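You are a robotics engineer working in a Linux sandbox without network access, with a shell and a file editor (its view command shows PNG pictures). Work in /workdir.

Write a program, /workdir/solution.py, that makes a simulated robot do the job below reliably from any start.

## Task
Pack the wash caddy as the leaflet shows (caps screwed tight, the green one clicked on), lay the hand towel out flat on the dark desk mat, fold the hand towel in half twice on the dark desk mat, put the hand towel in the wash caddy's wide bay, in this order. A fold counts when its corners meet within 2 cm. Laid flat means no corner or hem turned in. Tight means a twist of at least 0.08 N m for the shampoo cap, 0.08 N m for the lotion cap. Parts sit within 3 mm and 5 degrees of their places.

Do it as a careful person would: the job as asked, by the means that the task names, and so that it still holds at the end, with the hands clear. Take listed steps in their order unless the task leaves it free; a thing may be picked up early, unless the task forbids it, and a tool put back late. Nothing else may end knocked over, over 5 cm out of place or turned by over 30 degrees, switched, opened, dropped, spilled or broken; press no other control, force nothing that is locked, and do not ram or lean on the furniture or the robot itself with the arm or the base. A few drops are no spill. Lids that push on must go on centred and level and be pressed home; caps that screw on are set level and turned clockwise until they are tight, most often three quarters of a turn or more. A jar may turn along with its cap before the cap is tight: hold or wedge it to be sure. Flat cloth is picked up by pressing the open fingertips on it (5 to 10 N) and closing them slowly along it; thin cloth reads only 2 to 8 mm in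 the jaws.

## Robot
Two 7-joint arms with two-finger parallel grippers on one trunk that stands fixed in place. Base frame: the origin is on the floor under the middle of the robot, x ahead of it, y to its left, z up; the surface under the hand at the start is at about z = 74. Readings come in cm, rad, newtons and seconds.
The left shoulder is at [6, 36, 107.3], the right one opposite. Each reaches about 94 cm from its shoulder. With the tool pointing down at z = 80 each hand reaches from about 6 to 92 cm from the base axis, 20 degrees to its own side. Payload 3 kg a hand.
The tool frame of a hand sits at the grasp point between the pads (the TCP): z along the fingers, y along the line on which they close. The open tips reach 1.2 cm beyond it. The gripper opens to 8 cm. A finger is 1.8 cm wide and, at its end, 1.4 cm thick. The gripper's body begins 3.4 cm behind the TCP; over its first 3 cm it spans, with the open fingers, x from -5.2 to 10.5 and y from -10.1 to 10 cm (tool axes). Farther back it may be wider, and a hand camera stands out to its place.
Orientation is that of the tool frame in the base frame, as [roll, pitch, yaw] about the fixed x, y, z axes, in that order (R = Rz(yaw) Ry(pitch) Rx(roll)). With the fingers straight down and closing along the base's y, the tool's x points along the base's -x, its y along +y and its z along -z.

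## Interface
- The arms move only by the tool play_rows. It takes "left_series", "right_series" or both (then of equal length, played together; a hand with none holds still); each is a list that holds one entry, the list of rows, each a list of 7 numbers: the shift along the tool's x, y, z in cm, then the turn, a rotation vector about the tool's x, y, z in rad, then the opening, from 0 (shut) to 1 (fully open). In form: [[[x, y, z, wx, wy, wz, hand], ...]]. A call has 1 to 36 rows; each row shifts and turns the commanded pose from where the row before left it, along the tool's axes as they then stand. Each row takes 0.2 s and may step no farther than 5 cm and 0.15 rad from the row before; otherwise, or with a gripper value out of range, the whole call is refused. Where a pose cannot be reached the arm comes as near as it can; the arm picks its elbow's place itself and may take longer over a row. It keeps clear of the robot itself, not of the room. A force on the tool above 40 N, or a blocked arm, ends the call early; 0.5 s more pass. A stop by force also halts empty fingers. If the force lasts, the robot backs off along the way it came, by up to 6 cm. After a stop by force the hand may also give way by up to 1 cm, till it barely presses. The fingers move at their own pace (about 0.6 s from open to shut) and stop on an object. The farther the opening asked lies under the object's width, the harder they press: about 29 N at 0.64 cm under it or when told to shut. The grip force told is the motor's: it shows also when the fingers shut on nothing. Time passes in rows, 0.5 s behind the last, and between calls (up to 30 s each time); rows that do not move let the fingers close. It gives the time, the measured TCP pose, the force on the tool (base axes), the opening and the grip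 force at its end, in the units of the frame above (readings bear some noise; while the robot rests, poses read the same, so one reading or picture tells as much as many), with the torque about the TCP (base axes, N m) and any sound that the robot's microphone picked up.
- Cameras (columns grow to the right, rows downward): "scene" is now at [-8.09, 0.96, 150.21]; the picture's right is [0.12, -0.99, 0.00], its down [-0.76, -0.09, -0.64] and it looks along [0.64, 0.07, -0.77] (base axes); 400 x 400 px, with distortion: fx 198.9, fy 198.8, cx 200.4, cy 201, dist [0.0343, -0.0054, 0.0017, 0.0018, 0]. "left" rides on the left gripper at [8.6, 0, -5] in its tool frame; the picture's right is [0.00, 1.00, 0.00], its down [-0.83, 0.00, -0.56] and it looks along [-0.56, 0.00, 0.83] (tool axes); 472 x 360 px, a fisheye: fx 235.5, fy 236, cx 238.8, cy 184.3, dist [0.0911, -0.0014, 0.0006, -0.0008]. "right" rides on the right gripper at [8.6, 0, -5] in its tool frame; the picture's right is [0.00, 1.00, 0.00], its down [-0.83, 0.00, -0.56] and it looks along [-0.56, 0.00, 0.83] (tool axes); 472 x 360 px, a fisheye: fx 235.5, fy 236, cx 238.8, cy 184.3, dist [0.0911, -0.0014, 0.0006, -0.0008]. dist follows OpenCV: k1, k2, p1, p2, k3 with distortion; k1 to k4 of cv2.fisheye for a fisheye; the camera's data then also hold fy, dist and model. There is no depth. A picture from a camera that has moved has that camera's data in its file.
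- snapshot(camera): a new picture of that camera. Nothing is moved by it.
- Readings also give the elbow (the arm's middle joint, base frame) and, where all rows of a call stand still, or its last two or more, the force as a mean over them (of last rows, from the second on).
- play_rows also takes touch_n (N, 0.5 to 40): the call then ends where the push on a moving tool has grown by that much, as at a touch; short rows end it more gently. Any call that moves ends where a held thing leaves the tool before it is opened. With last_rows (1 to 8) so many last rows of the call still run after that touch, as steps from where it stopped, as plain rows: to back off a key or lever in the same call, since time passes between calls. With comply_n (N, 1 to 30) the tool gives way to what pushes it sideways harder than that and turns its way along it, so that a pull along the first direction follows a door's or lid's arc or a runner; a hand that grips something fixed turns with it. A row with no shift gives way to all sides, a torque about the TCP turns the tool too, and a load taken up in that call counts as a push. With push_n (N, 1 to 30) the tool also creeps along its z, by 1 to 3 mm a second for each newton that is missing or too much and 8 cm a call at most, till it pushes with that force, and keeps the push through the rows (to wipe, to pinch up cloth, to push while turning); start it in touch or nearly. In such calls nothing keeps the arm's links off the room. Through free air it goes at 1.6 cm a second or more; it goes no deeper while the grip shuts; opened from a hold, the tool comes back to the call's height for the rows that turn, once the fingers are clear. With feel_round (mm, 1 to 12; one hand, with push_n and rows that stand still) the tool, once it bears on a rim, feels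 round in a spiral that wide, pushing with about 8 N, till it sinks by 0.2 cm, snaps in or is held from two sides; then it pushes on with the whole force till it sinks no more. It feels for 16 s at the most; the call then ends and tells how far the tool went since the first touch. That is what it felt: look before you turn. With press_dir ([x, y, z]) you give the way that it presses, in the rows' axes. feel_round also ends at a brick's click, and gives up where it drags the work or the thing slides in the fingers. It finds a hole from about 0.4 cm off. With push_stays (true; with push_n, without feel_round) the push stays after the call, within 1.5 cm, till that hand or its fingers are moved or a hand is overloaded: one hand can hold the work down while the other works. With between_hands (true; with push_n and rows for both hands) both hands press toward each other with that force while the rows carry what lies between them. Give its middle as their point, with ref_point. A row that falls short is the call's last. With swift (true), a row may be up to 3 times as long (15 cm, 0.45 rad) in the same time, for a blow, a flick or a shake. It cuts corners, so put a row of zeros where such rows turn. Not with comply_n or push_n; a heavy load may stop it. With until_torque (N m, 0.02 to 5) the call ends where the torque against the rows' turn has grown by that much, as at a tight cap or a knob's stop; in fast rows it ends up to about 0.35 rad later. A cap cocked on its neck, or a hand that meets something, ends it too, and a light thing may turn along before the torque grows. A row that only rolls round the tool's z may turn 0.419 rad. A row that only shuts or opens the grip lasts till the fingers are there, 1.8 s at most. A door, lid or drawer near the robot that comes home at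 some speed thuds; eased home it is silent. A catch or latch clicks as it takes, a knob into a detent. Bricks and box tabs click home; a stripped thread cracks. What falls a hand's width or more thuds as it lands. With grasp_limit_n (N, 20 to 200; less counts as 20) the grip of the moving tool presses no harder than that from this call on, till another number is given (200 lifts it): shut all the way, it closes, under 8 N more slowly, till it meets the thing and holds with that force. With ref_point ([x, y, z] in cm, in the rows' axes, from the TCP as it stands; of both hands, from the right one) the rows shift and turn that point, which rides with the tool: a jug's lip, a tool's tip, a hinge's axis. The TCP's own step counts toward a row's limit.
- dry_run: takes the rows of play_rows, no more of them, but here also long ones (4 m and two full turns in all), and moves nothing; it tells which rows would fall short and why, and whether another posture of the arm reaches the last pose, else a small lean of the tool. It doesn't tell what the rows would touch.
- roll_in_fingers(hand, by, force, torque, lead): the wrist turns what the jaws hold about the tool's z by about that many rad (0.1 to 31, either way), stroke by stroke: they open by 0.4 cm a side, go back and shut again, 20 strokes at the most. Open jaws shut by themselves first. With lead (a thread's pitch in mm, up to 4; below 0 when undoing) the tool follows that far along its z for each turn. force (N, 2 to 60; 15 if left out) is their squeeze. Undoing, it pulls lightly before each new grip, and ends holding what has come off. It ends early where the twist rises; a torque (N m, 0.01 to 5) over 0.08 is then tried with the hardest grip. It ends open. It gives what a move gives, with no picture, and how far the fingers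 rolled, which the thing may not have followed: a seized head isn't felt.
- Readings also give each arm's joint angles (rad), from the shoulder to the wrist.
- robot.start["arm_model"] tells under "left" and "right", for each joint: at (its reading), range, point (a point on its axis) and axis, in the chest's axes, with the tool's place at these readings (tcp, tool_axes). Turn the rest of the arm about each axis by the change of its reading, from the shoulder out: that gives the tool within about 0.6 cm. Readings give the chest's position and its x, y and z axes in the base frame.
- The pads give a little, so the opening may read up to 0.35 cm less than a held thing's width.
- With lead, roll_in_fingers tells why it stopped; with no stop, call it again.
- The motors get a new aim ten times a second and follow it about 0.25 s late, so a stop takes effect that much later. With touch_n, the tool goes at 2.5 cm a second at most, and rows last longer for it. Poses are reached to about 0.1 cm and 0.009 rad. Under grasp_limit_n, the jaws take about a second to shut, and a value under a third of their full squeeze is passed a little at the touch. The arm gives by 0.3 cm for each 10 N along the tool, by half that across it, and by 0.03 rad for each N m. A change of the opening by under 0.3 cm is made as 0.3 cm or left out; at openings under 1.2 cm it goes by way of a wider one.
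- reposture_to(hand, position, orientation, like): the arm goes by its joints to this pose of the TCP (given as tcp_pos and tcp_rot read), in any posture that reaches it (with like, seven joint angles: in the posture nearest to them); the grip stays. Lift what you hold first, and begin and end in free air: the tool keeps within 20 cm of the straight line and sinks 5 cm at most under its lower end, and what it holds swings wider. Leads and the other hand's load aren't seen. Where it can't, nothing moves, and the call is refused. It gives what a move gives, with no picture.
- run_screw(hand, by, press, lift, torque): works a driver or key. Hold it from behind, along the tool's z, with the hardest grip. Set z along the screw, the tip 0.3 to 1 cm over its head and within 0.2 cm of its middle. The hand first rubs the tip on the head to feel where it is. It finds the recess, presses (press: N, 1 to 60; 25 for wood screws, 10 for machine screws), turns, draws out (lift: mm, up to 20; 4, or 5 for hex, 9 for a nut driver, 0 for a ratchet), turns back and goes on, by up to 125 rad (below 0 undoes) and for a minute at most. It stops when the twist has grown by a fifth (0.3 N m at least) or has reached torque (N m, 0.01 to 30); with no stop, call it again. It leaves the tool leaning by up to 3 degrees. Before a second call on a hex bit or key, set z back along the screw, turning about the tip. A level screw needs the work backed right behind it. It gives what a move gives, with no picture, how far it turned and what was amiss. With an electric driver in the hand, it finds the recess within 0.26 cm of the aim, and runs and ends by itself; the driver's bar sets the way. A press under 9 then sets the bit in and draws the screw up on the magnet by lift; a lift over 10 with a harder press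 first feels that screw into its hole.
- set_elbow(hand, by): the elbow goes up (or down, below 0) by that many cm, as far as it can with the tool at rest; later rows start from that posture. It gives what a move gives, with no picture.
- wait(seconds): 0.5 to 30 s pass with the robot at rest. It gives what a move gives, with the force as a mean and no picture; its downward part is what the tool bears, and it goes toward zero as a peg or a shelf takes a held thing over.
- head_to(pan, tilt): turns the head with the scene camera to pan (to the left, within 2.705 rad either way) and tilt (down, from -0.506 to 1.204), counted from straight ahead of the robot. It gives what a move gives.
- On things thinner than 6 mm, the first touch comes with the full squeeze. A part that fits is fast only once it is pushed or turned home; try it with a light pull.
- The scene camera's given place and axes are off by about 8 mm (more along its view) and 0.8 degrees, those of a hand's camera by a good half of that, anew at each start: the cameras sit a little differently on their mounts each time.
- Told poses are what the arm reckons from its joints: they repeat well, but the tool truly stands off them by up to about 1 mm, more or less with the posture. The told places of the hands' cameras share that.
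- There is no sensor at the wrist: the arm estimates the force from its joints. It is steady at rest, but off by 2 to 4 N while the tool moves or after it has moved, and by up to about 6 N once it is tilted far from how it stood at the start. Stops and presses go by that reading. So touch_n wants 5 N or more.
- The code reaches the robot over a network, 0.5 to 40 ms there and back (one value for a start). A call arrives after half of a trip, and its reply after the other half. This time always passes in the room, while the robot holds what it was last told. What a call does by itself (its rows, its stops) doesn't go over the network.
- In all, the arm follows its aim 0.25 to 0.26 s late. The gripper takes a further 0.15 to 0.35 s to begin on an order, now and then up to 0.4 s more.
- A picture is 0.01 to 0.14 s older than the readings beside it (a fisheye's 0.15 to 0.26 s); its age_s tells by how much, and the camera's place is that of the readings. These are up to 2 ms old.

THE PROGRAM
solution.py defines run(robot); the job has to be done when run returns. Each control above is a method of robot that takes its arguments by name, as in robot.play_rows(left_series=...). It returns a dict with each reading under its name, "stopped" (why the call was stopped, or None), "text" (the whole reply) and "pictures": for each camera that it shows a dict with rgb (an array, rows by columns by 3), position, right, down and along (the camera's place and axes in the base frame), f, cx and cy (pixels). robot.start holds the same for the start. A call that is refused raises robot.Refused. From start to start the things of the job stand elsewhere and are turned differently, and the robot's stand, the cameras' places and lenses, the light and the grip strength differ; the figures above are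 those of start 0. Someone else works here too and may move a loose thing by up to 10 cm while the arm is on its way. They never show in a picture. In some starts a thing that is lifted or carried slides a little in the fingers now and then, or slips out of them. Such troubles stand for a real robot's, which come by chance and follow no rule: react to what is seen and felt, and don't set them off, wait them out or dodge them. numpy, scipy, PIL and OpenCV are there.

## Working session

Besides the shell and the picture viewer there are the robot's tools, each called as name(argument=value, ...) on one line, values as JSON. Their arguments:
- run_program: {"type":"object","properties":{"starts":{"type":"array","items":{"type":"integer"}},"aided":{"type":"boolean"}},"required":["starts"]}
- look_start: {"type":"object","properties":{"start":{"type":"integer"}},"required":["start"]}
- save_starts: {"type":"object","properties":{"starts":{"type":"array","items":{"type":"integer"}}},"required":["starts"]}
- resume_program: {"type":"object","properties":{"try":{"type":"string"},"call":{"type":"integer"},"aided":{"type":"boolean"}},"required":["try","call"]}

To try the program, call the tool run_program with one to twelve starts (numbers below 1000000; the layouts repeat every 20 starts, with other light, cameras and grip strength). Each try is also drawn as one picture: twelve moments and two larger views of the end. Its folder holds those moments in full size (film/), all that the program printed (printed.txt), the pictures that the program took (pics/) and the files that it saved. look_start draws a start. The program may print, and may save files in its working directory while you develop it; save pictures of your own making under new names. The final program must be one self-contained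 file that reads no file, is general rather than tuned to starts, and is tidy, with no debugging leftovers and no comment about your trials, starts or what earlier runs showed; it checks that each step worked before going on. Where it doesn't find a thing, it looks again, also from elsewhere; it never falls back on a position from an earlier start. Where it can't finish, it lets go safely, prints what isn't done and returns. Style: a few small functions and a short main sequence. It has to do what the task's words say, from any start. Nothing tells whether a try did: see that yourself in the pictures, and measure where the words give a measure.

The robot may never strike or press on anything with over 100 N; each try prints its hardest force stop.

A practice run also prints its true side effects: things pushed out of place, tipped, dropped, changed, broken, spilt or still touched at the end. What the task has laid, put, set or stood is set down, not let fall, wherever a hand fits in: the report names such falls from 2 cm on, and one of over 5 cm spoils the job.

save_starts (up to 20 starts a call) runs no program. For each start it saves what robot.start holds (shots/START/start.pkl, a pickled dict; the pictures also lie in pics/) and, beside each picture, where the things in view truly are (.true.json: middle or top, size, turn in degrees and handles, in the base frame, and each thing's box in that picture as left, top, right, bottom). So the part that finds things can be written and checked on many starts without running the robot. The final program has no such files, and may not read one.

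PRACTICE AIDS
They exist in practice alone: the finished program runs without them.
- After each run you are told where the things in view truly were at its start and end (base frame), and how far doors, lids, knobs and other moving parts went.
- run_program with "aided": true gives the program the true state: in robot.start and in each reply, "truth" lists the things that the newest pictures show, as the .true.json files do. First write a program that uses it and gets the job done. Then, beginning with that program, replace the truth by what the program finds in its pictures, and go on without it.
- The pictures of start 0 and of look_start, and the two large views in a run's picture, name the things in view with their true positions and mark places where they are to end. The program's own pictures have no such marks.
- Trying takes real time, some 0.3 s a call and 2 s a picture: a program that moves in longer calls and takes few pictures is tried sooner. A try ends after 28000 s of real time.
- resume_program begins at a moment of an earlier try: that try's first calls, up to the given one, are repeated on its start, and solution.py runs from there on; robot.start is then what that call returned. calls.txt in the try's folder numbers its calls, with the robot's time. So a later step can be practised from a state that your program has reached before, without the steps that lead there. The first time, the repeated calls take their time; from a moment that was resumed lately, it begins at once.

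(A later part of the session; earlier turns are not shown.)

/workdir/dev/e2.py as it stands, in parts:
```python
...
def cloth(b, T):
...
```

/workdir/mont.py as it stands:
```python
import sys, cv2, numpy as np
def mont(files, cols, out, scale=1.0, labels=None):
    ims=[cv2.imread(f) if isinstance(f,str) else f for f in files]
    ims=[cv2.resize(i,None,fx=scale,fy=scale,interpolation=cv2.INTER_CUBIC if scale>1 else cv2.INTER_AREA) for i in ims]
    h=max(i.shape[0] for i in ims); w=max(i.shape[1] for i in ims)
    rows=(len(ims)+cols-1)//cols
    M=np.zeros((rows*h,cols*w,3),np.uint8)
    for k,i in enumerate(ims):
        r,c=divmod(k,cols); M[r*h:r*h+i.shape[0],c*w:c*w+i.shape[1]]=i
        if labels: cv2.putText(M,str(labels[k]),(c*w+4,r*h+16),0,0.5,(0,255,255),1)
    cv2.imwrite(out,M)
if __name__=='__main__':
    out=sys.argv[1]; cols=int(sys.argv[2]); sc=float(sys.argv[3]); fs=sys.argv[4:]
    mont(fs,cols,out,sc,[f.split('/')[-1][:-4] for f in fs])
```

View /workdir/v/a.png

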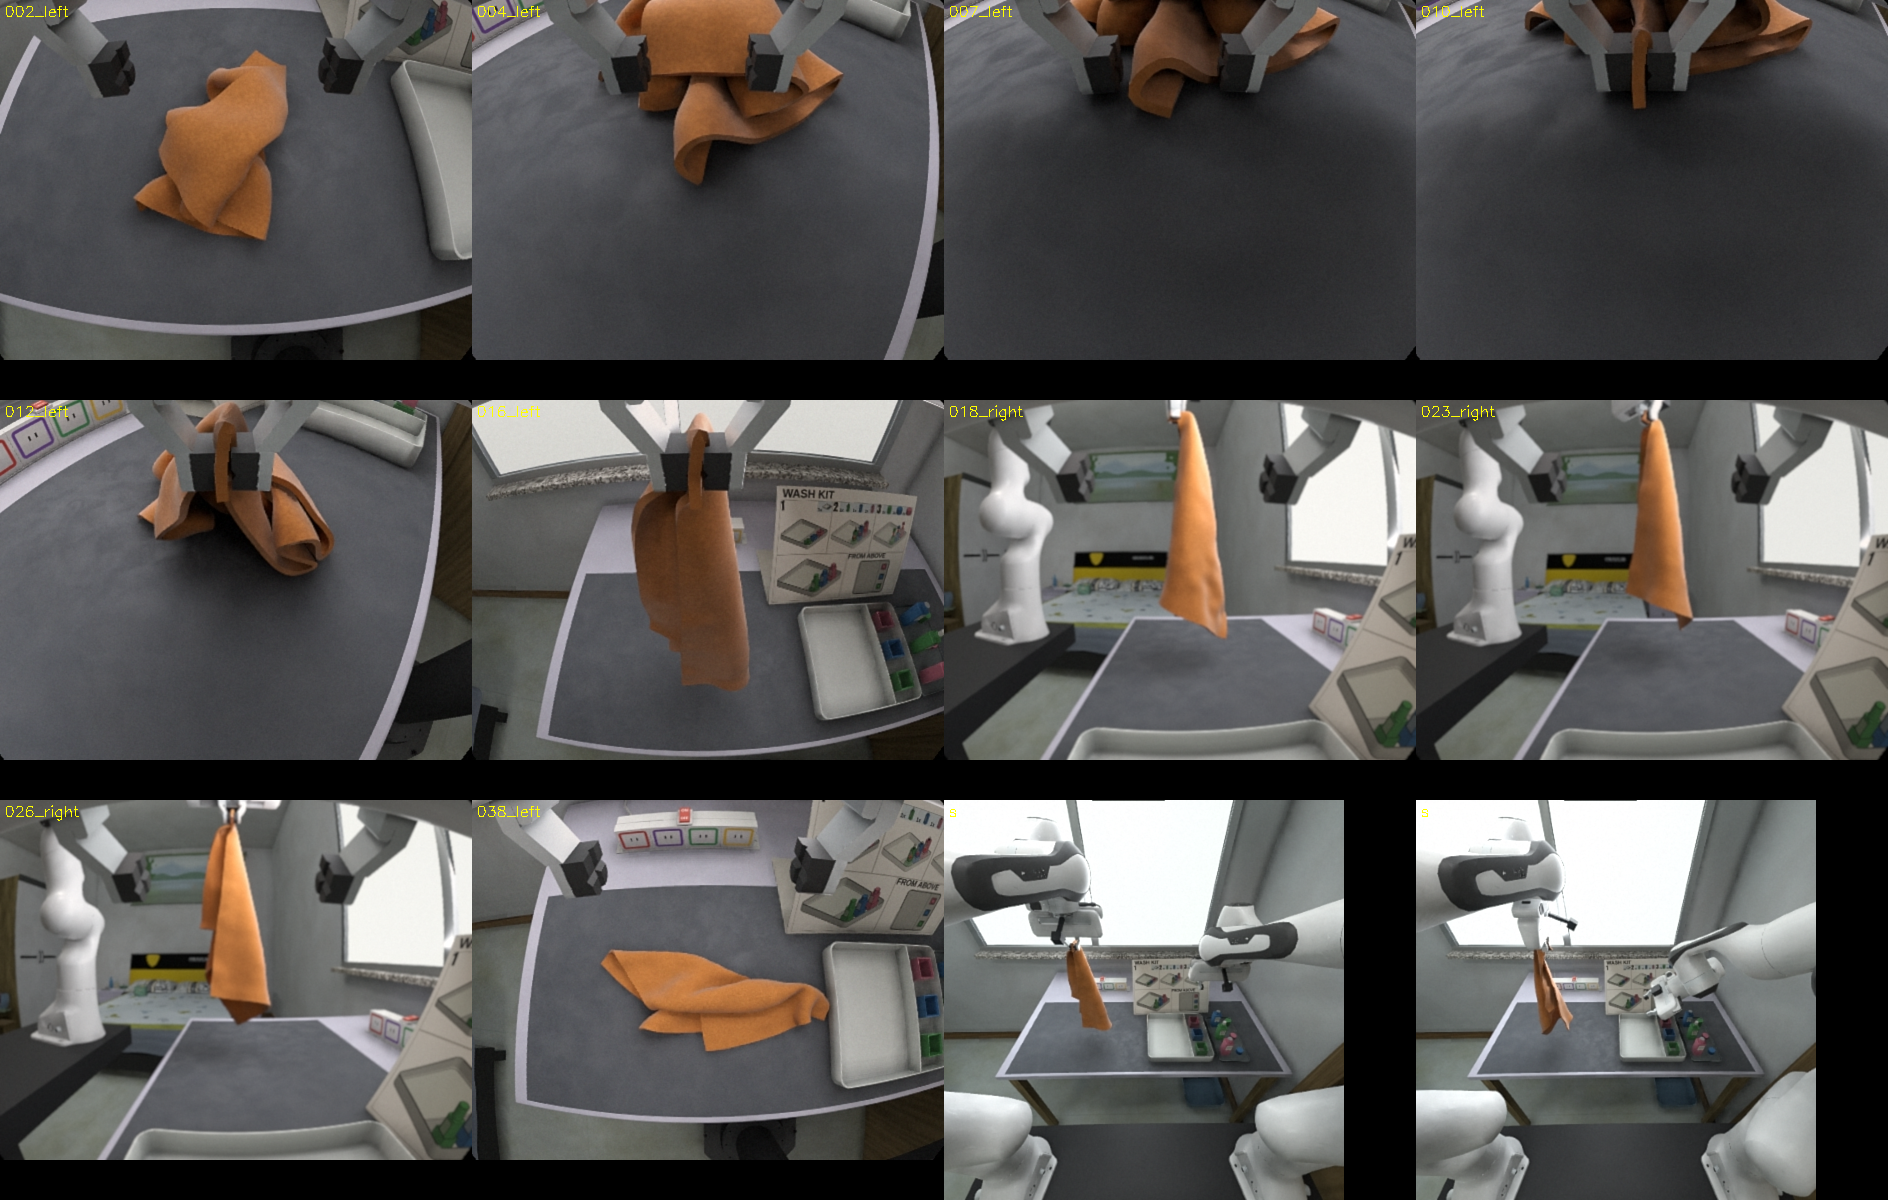

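```bash
cd /workdir
R=runs/003_start0/pics; ls $R/*right.png | tr '\n' ' '; python3 -c "
from mont import *
import glob
fs=sorted(glob.glob('$R/*right.png'))[1:]
ims=[cv2.rotate(cv2.imread(fs[i]),cv2.ROTATE_180) for i in (1,2,3,5,7,9)]
mont(ims,3,'v/a.png',1.35,[fs[i][-13:] for i in (1,2,3,5,7,9)])
"
```

```text
runs/003_start0/pics/000_right.png runs/003_start0/pics/027_right.png runs/003_start0/pics/029_right.png runs/003_start0/pics/031_right.png runs/003_start0/pics/033_right.png runs/003_start0/pics/036_right.png runs/003_start0/pics/038_right.png runs/003_start0/pics/040_right.png runs/003_start0/pics/043_right.png runs/003_start0/pics/045_right.png runs/003_start0/pics/047_right.png 
```

View /workdir/v/a.png

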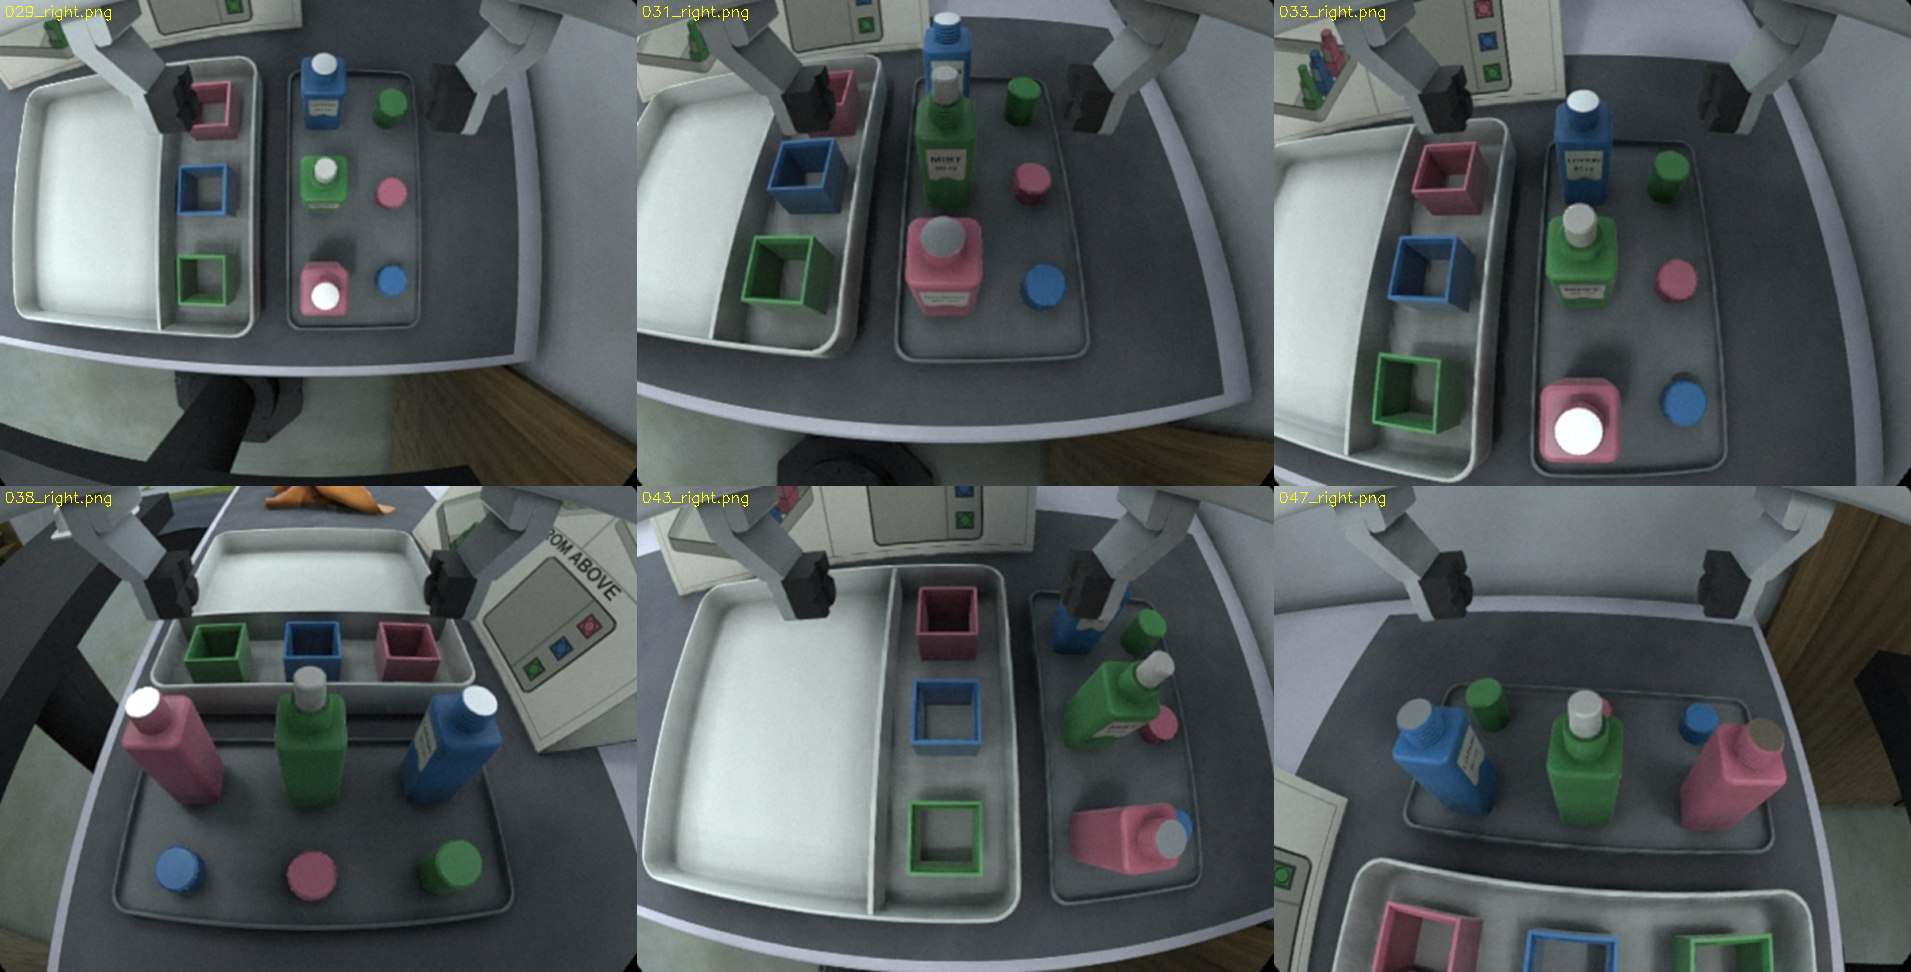

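```bash
cd /workdir; cat > dev/fit0.py <<'E'
import json, glob, sys, numpy as np, cv2
from scipy.spatial.transform import Rotation as Rot
from scipy.optimize import least_squares
from scipy.ndimage import map_coordinates
def load(f):
    d=json.load(open(f[:-4]+'.json')); d['rgb']=cv2.imread(f)[:,:,::-1]; return d
def cam(d,c):
    R=np.array([d['right'],d['down'],d['along']]).T
    u,s,vt=np.linalg.svd(R); R=u@vt
    return np.array(d['position'])+R@c[:3], R@Rot.from_rotvec(c[3:6]).as_matrix()
def proj(d,c,P):
    o,R=cam(d,c); X=(P-o)@R; r=np.hypot(X[:,0],X[:,1])+1e-9; t=np.arctan2(r,X[:,2]); k=d['dist']
    td=t*(1+k[0]*t**2+k[1]*t**4+k[2]*t**6+k[3]*t**8)
    return np.c_[d['f']*td*X[:,0]/r+d['cx'],d['fy']*td*X[:,1]/r+d['cy']], X
def ring(half,rad,z,n=6):
    out=[]
    for q,(sx,sy) in enumerate([(1,1),(-1,1),(-1,-1),(1,-1)]):
        for a in np.linspace(0,np.pi/2,n)+q*np.pi/2:
            out.append([sx*(half-rad)+rad*np.cos(a),sy*(half-rad)+rad*np.sin(a),z])
    return np.array(out)
def score(rgb,col):
    f=rgb.astype(np.float32); r,g,b=f[...,0],f[...,1],f[...,2]
    return {'pink':r-g,'blue':b-0.5*(r+g),'green':g-0.5*(r+b)}[col]
names=['bh','bhalf','bev','shalf','sz','cr','mr','mh','neck','ch','gh']
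d0=np.array([8.3,1.8,0.35,2.3,78.6,1.45,1.45,8.3,1.15,2.0,3.6])
def solids(kind,col,D):
    bh,bhalf,bev,shalf,sz,cr,mr,mh,neck,ch,gh=D
    if kind=='bottle':
        h=mh if col=='green' else bh
        return [np.r_[ring(bhalf,bev,74.6),ring(bhalf,bev,74.4+h-bev),ring(bhalf-0.3*bev,bev*0.7,74.4+h-0.3*bev),ring(bhalf-bev,0.02,74.4+h)], np.r_[ring(neck,neck,74.4+h,9),ring(neck,neck,84.3,9)]]
    if kind=='socket': return [np.r_[ring(shalf,0.01,74.6,2),ring(shalf,0.01,sz,2)]]
    r,h=(mr,gh) if col=='green' else (cr,ch)
    return [np.r_[ring(r,r,74.4,9),ring(r,r,74.4+h,9)]]
objs=[('bottle','pink',45,-27.8),('bottle','blue',62,-27.8),('bottle','green',53.5,-27.8),('cap','pink',53.5,-34.5),('cap','blue',45,-34.5),('cap','green',62,-34.5),('socket','green',45,-16.7),('socket','blue',53.5,-16.7),('socket','pink',62,-16.7)]
fs=sorted(glob.glob('runs/003_start0/pics/*right.png'))[1:]
V=[load(f) for f in fs]
x=np.r_[np.zeros(6),d0,np.array([o[2:] for o in objs]).ravel()]
def world(x):
    D=x[6:6+len(d0)]; xy=x[6+len(d0):].reshape(-1,2)
    return [(k,s+np.r_[xy[k],0]) for k,o in enumerate(objs) for s in solids(o[0],o[1],D)]
for w in (9,6,4,3,2.5,2.5):
    W=world(x); obs=[]
    for vi,d in enumerate(V):
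        S={c:cv2.GaussianBlur(score(d['rgb'],c),(0,0),0.7) for c in('pink','blue','green')}
        H=[]
        for k,P in W:
            uv,X=proj(d,x[:6],P); h=cv2.convexHull((X[:,:2]/X[:,2:]).astype(np.float32),returnPoints=False)[:,0]; H.append((h,uv,X[:,2].mean()))
        for si,(k,P) in enumerate(W):
            h,uv,z=H[si]; cen=uv.mean(0)
            for i,j in zip(h,np.roll(h,-1)):
                L=np.linalg.norm(uv[j]-uv[i])
                if L<1.2: continue
                n=int(max(1,L/2.5)); nrm=np.array([uv[j,1]-uv[i,1],uv[i,0]-uv[j,0]])/L
                if nrm@(uv[i]-cen)<0:nrm=-nrm
                for t in (np.arange(n)+.5)/n:
                    p=P[i]*(1-t)+P[j]*t; q=proj(d,x[:6],p[None])[0][0]
                    if objs[k][0]=='socket' and p[2]<77: continue
                    if objs[k][0]=='bottle' and (p[2]>84.1 or p[2]<75): continue
                    if not(5<q[0]<467 and 5<q[1]<355): continue
                    if q[1]>250 and (q[0]<165 or q[0]>315): continue
                    if any(sj!=si and (H[sj][2]<z or objs[W[sj][0]][1]==objs[k][1]) and cv2.pointPolygonTest(H[sj][1][H[sj][0]].astype(np.float32),tuple(map(float,q)),True)>-2 for sj in range(len(W))): continue
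                    s=np.arange(-w-1,w+1.01,0.25); pts=q+s[:,None]*nrm
                    pr=map_coordinates(S[objs[k][1]],[pts[:,1],pts[:,0]],order=1); g=pr[:-8]-pr[8:]; m=g.argmax()
                    if g[m]<8 or m==0 or m==len(g)-1: continue
                    lo,hi=max(m-4,0),min(m+5,len(g)); ww=np.maximum(g[lo:hi]-0.7*g[m],0); e=(ww*s[4:-4][lo:hi]).sum()/ww.sum()
                    obs.append((vi,si,i,j,t,*nrm,*(q+e*nrm)))
    O=np.array(obs); I=O[:,:4].astype(int)
    def res(x):
        W=world(x); A=np.array([W[s][1][i] for _,s,i,_ in I]); B=np.array([W[s][1][j] for _,s,_,j in I]); P=A*(1-O[:,4:5])+B*O[:,4:5]; r=np.zeros(len(O))
        for vi,d in enumerate(V):
            m=I[:,0]==vi; r[m]=((proj(d,x[:6],P[m])[0]-O[m,7:9])*O[m,5:7]).sum(1)
        return np.r_[r,x[:3]/0.5,x[3:6]/0.01]
    x=least_squares(res,x,loss='cauchy',f_scale=max(0.5,w/5),max_nfev=12).x; r=res(x)
    print(w,len(O),np.median(abs(r)).round(3),x[:6].round(4))
print(dict(zip(names,x[6:6+len(d0)].round(2).tolist()))); print(np.c_[x[6+len(d0):].reshape(-1,2),x[6+len(d0):].reshape(-1,2)-np.array([o[2:] for o in objs])].round(2))
print([np.median(abs(r[:len(O)][I[:,0]==v])).round(2) for v in range(len(V))])
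from mont import mont
ims=[]
for vi in (3,5):
    d=V[vi]; im=cv2.resize(np.ascontiguousarray(d['rgb'][:,:,::-1]),None,fx=3,fy=3,interpolation=cv2.INTER_CUBIC)
    for k,P in world(x):
        uv,X=proj(d,x[:6],P); h=cv2.convexHull((X[:,:2]/X[:,2:]).astype(np.float32),returnPoints=False)[:,0]
        cv2.polylines(im,[((uv[h]+.5)*3*16-8).astype(np.int32)],True,(0,255,255),1,shift=4)
    ims.append(cv2.rotate(im,cv2.ROTATE_180)[150:1050,200:1150])
mont(ims,2,'v/a.png')
E
PYTHONPATH=. python3 dev/fit0.py
```

```text
Traceback (most recent call last):
  File "/workdir/dev/fit0.py", line 1, in <module>
    import json, glob, sys, numpy as np, cv2
ModuleNotFoundError: No module named 'cv2'
```

View /workdir/v/a.png

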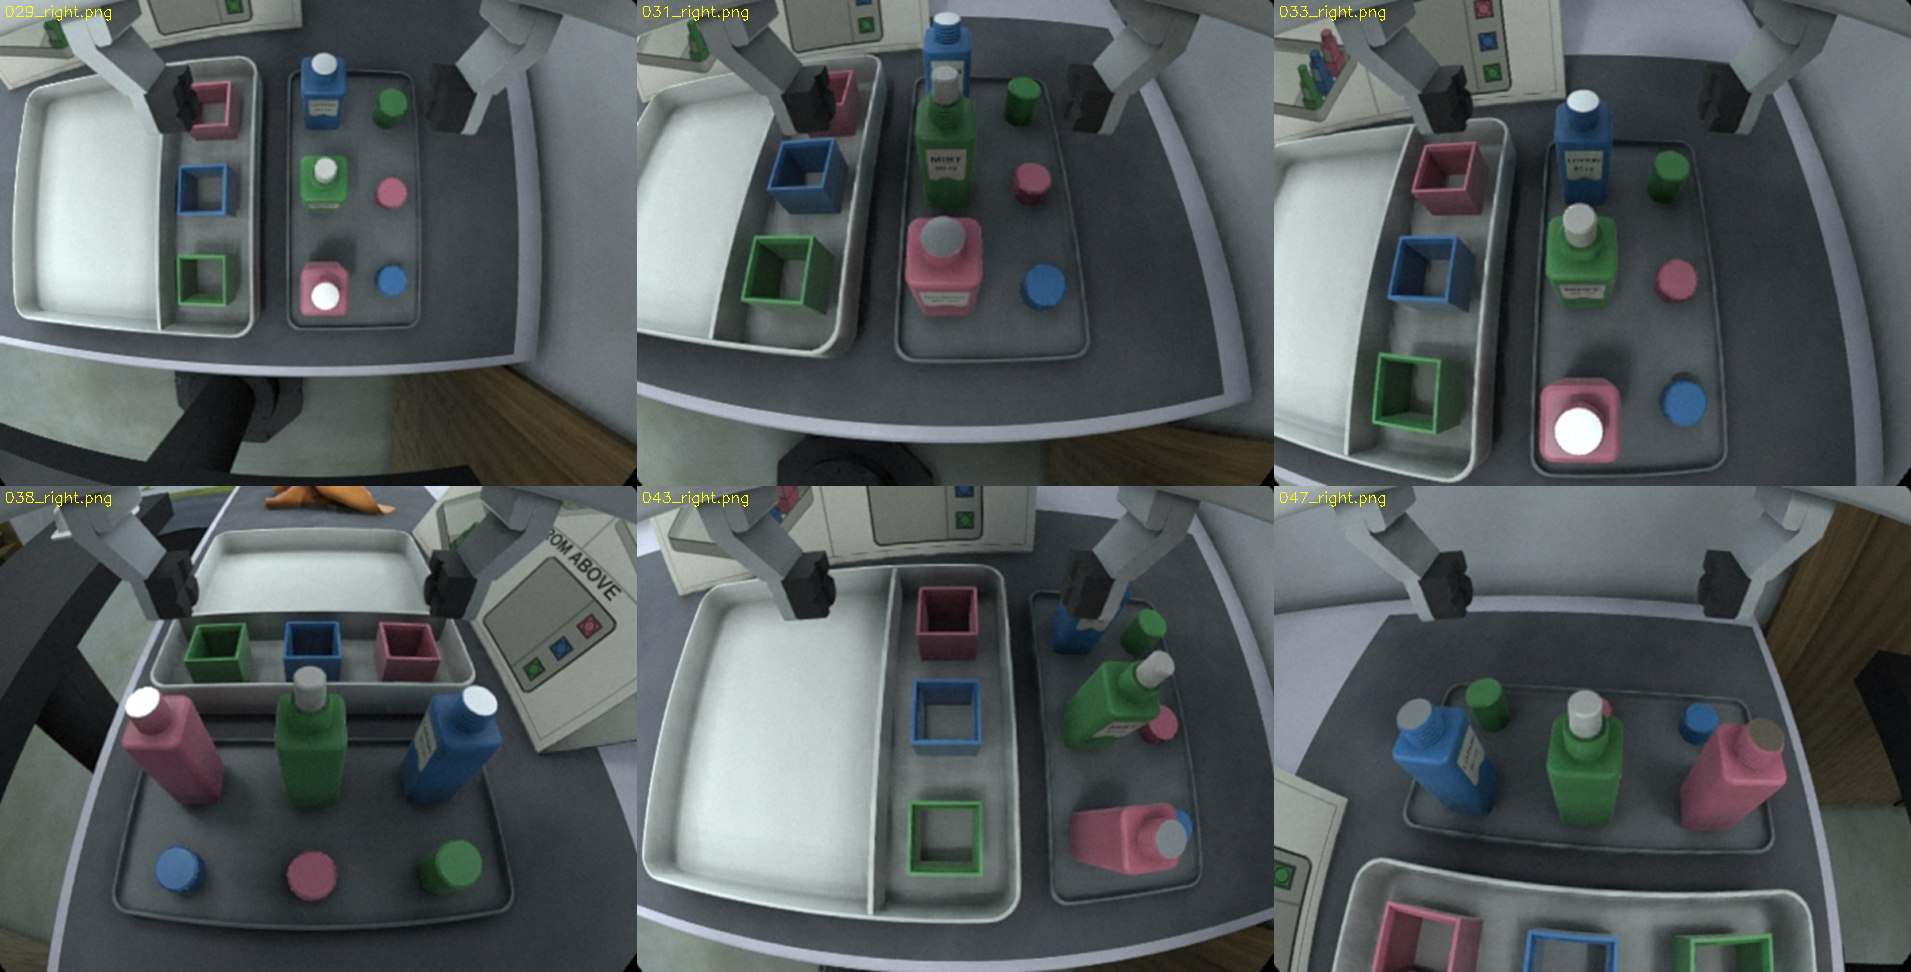

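```bash
cd /workdir; echo $PYTHONPATH; cp mont.py dev/; python3 dev/fit0.py
```

```text
9 3031 0.489 [-2.246e-01 -1.579e-01 -6.676e-01 -3.700e-03  7.300e-03 -3.000e-04]
6 3297 0.461 [-2.222e-01 -1.220e-01 -6.351e-01 -1.700e-03  7.000e-03 -6.000e-04]
4 1854 0.39 [-2.228e-01 -9.560e-02 -5.544e-01  1.800e-03  7.200e-03 -4.000e-04]
3 2014 0.39 [-2.686e-01 -8.800e-02 -6.579e-01  1.000e-04  9.500e-03 -4.000e-04]
2.5 2023 0.389 [-2.853e-01 -6.440e-02 -6.481e-01  7.000e-04  1.010e-02  1.000e-04]
2.5 1780 0.372 [-0.3143 -0.1333 -0.7059 -0.0014  0.0115 -0.0013]
{'bh': 8.96, 'bhalf': 1.79, 'bev': 0.54, 'shalf': 2.3, 'sz': 79.01, 'cr': 1.38, 'mr': 1.43, 'mh': 8.93, 'neck': -3810647214069.38, 'ch': 2.18, 'gh': 3.75}
[[ 4.489e+01 -2.796e+01 -1.100e-01 -1.600e-01]
 [ 6.194e+01 -2.794e+01 -6.000e-02 -1.400e-01]
 [ 5.340e+01 -2.794e+01 -1.000e-01 -1.400e-01]
 [ 5.340e+01 -3.466e+01 -1.000e-01 -1.600e-01]
 [ 4.490e+01 -3.472e+01 -1.000e-01 -2.200e-01]
 [ 6.194e+01 -3.466e+01 -6.000e-02 -1.600e-01]
 [ 4.517e+01 -1.690e+01  1.700e-01 -2.000e-01]
 [ 5.338e+01 -1.691e+01 -1.200e-01 -2.100e-01]
 [ 6.157e+01 -1.691e+01 -4.300e-01 -2.100e-01]]
[np.float64(0.33), np.float64(1.04), np.float64(0.36), np.float64(0.49), np.float64(0.36), np.float64(0.45), np.float64(1.38), np.float64(0.28), np.float64(0.39), np.float64(0.22)]
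```

```bash
cd /workdir; sed -i 's|return np.r_\[r,x\[:3\]/0.5,x\[3:6\]/0.01\]|return np.r_[r,x[:3]/0.5,x[3:6]/0.01,(x[6:6+len(d0)]-d0)/0.3]|; s|^V=\[load(f) for f in fs\]|V=[load(f) for k,f in enumerate(fs) if k not in (1,6)]|; s|for vi in (3,5)|for vi in (2,4)|; s|d0=np.array(\[8.3,1.8,0.35,2.3,78.6,1.45,1.45,8.3|d0=np.array([8.6,1.8,0.35,2.3,78.8,1.45,1.45,8.6|; s|max_nfev=12|max_nfev=30,x_scale="jac"|' dev/fit0.py; python3 dev/fit0.py
```

```text
9 2545 0.351 [-0.2639 -0.2375 -0.6029 -0.0014  0.0086 -0.003 ]
6 2637 0.35 [-2.652e-01 -2.206e-01 -5.879e-01 -5.000e-04  8.700e-03 -3.100e-03]
4 2612 0.331 [-0.2625 -0.2032 -0.5917 -0.      0.0086 -0.0028]
3 2614 0.319 [-2.614e-01 -1.924e-01 -5.927e-01  2.000e-04  8.500e-03 -2.600e-03]
2.5 2615 0.314 [-2.591e-01 -1.864e-01 -5.930e-01  3.000e-04  8.400e-03 -2.300e-03]
2.5 2613 0.315 [-2.593e-01 -1.885e-01 -5.921e-01  3.000e-04  8.400e-03 -2.400e-03]
{'bh': 8.82, 'bhalf': 1.79, 'bev': 0.54, 'shalf': 2.3, 'sz': 78.82, 'cr': 1.44, 'mr': 1.43, 'mh': 8.81, 'neck': 1.15, 'ch': 2.01, 'gh': 3.71}
[[ 4.485e+01 -2.797e+01 -1.500e-01 -1.700e-01]
 [ 6.192e+01 -2.794e+01 -8.000e-02 -1.400e-01]
 [ 5.339e+01 -2.796e+01 -1.100e-01 -1.600e-01]
 [ 5.343e+01 -3.470e+01 -7.000e-02 -2.000e-01]
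 [ 4.485e+01 -3.473e+01 -1.500e-01 -2.300e-01]
 [ 6.195e+01 -3.466e+01 -5.000e-02 -1.600e-01]
 [ 4.513e+01 -1.691e+01  1.300e-01 -2.100e-01]
 [ 5.339e+01 -1.691e+01 -1.100e-01 -2.100e-01]
 [ 6.160e+01 -1.692e+01 -4.000e-01 -2.200e-01]]
[np.float64(0.28), np.float64(0.47), np.float64(0.32), np.float64(0.42), np.float64(0.41), np.float64(0.31), np.float64(0.22), np.float64(0.22)]
```

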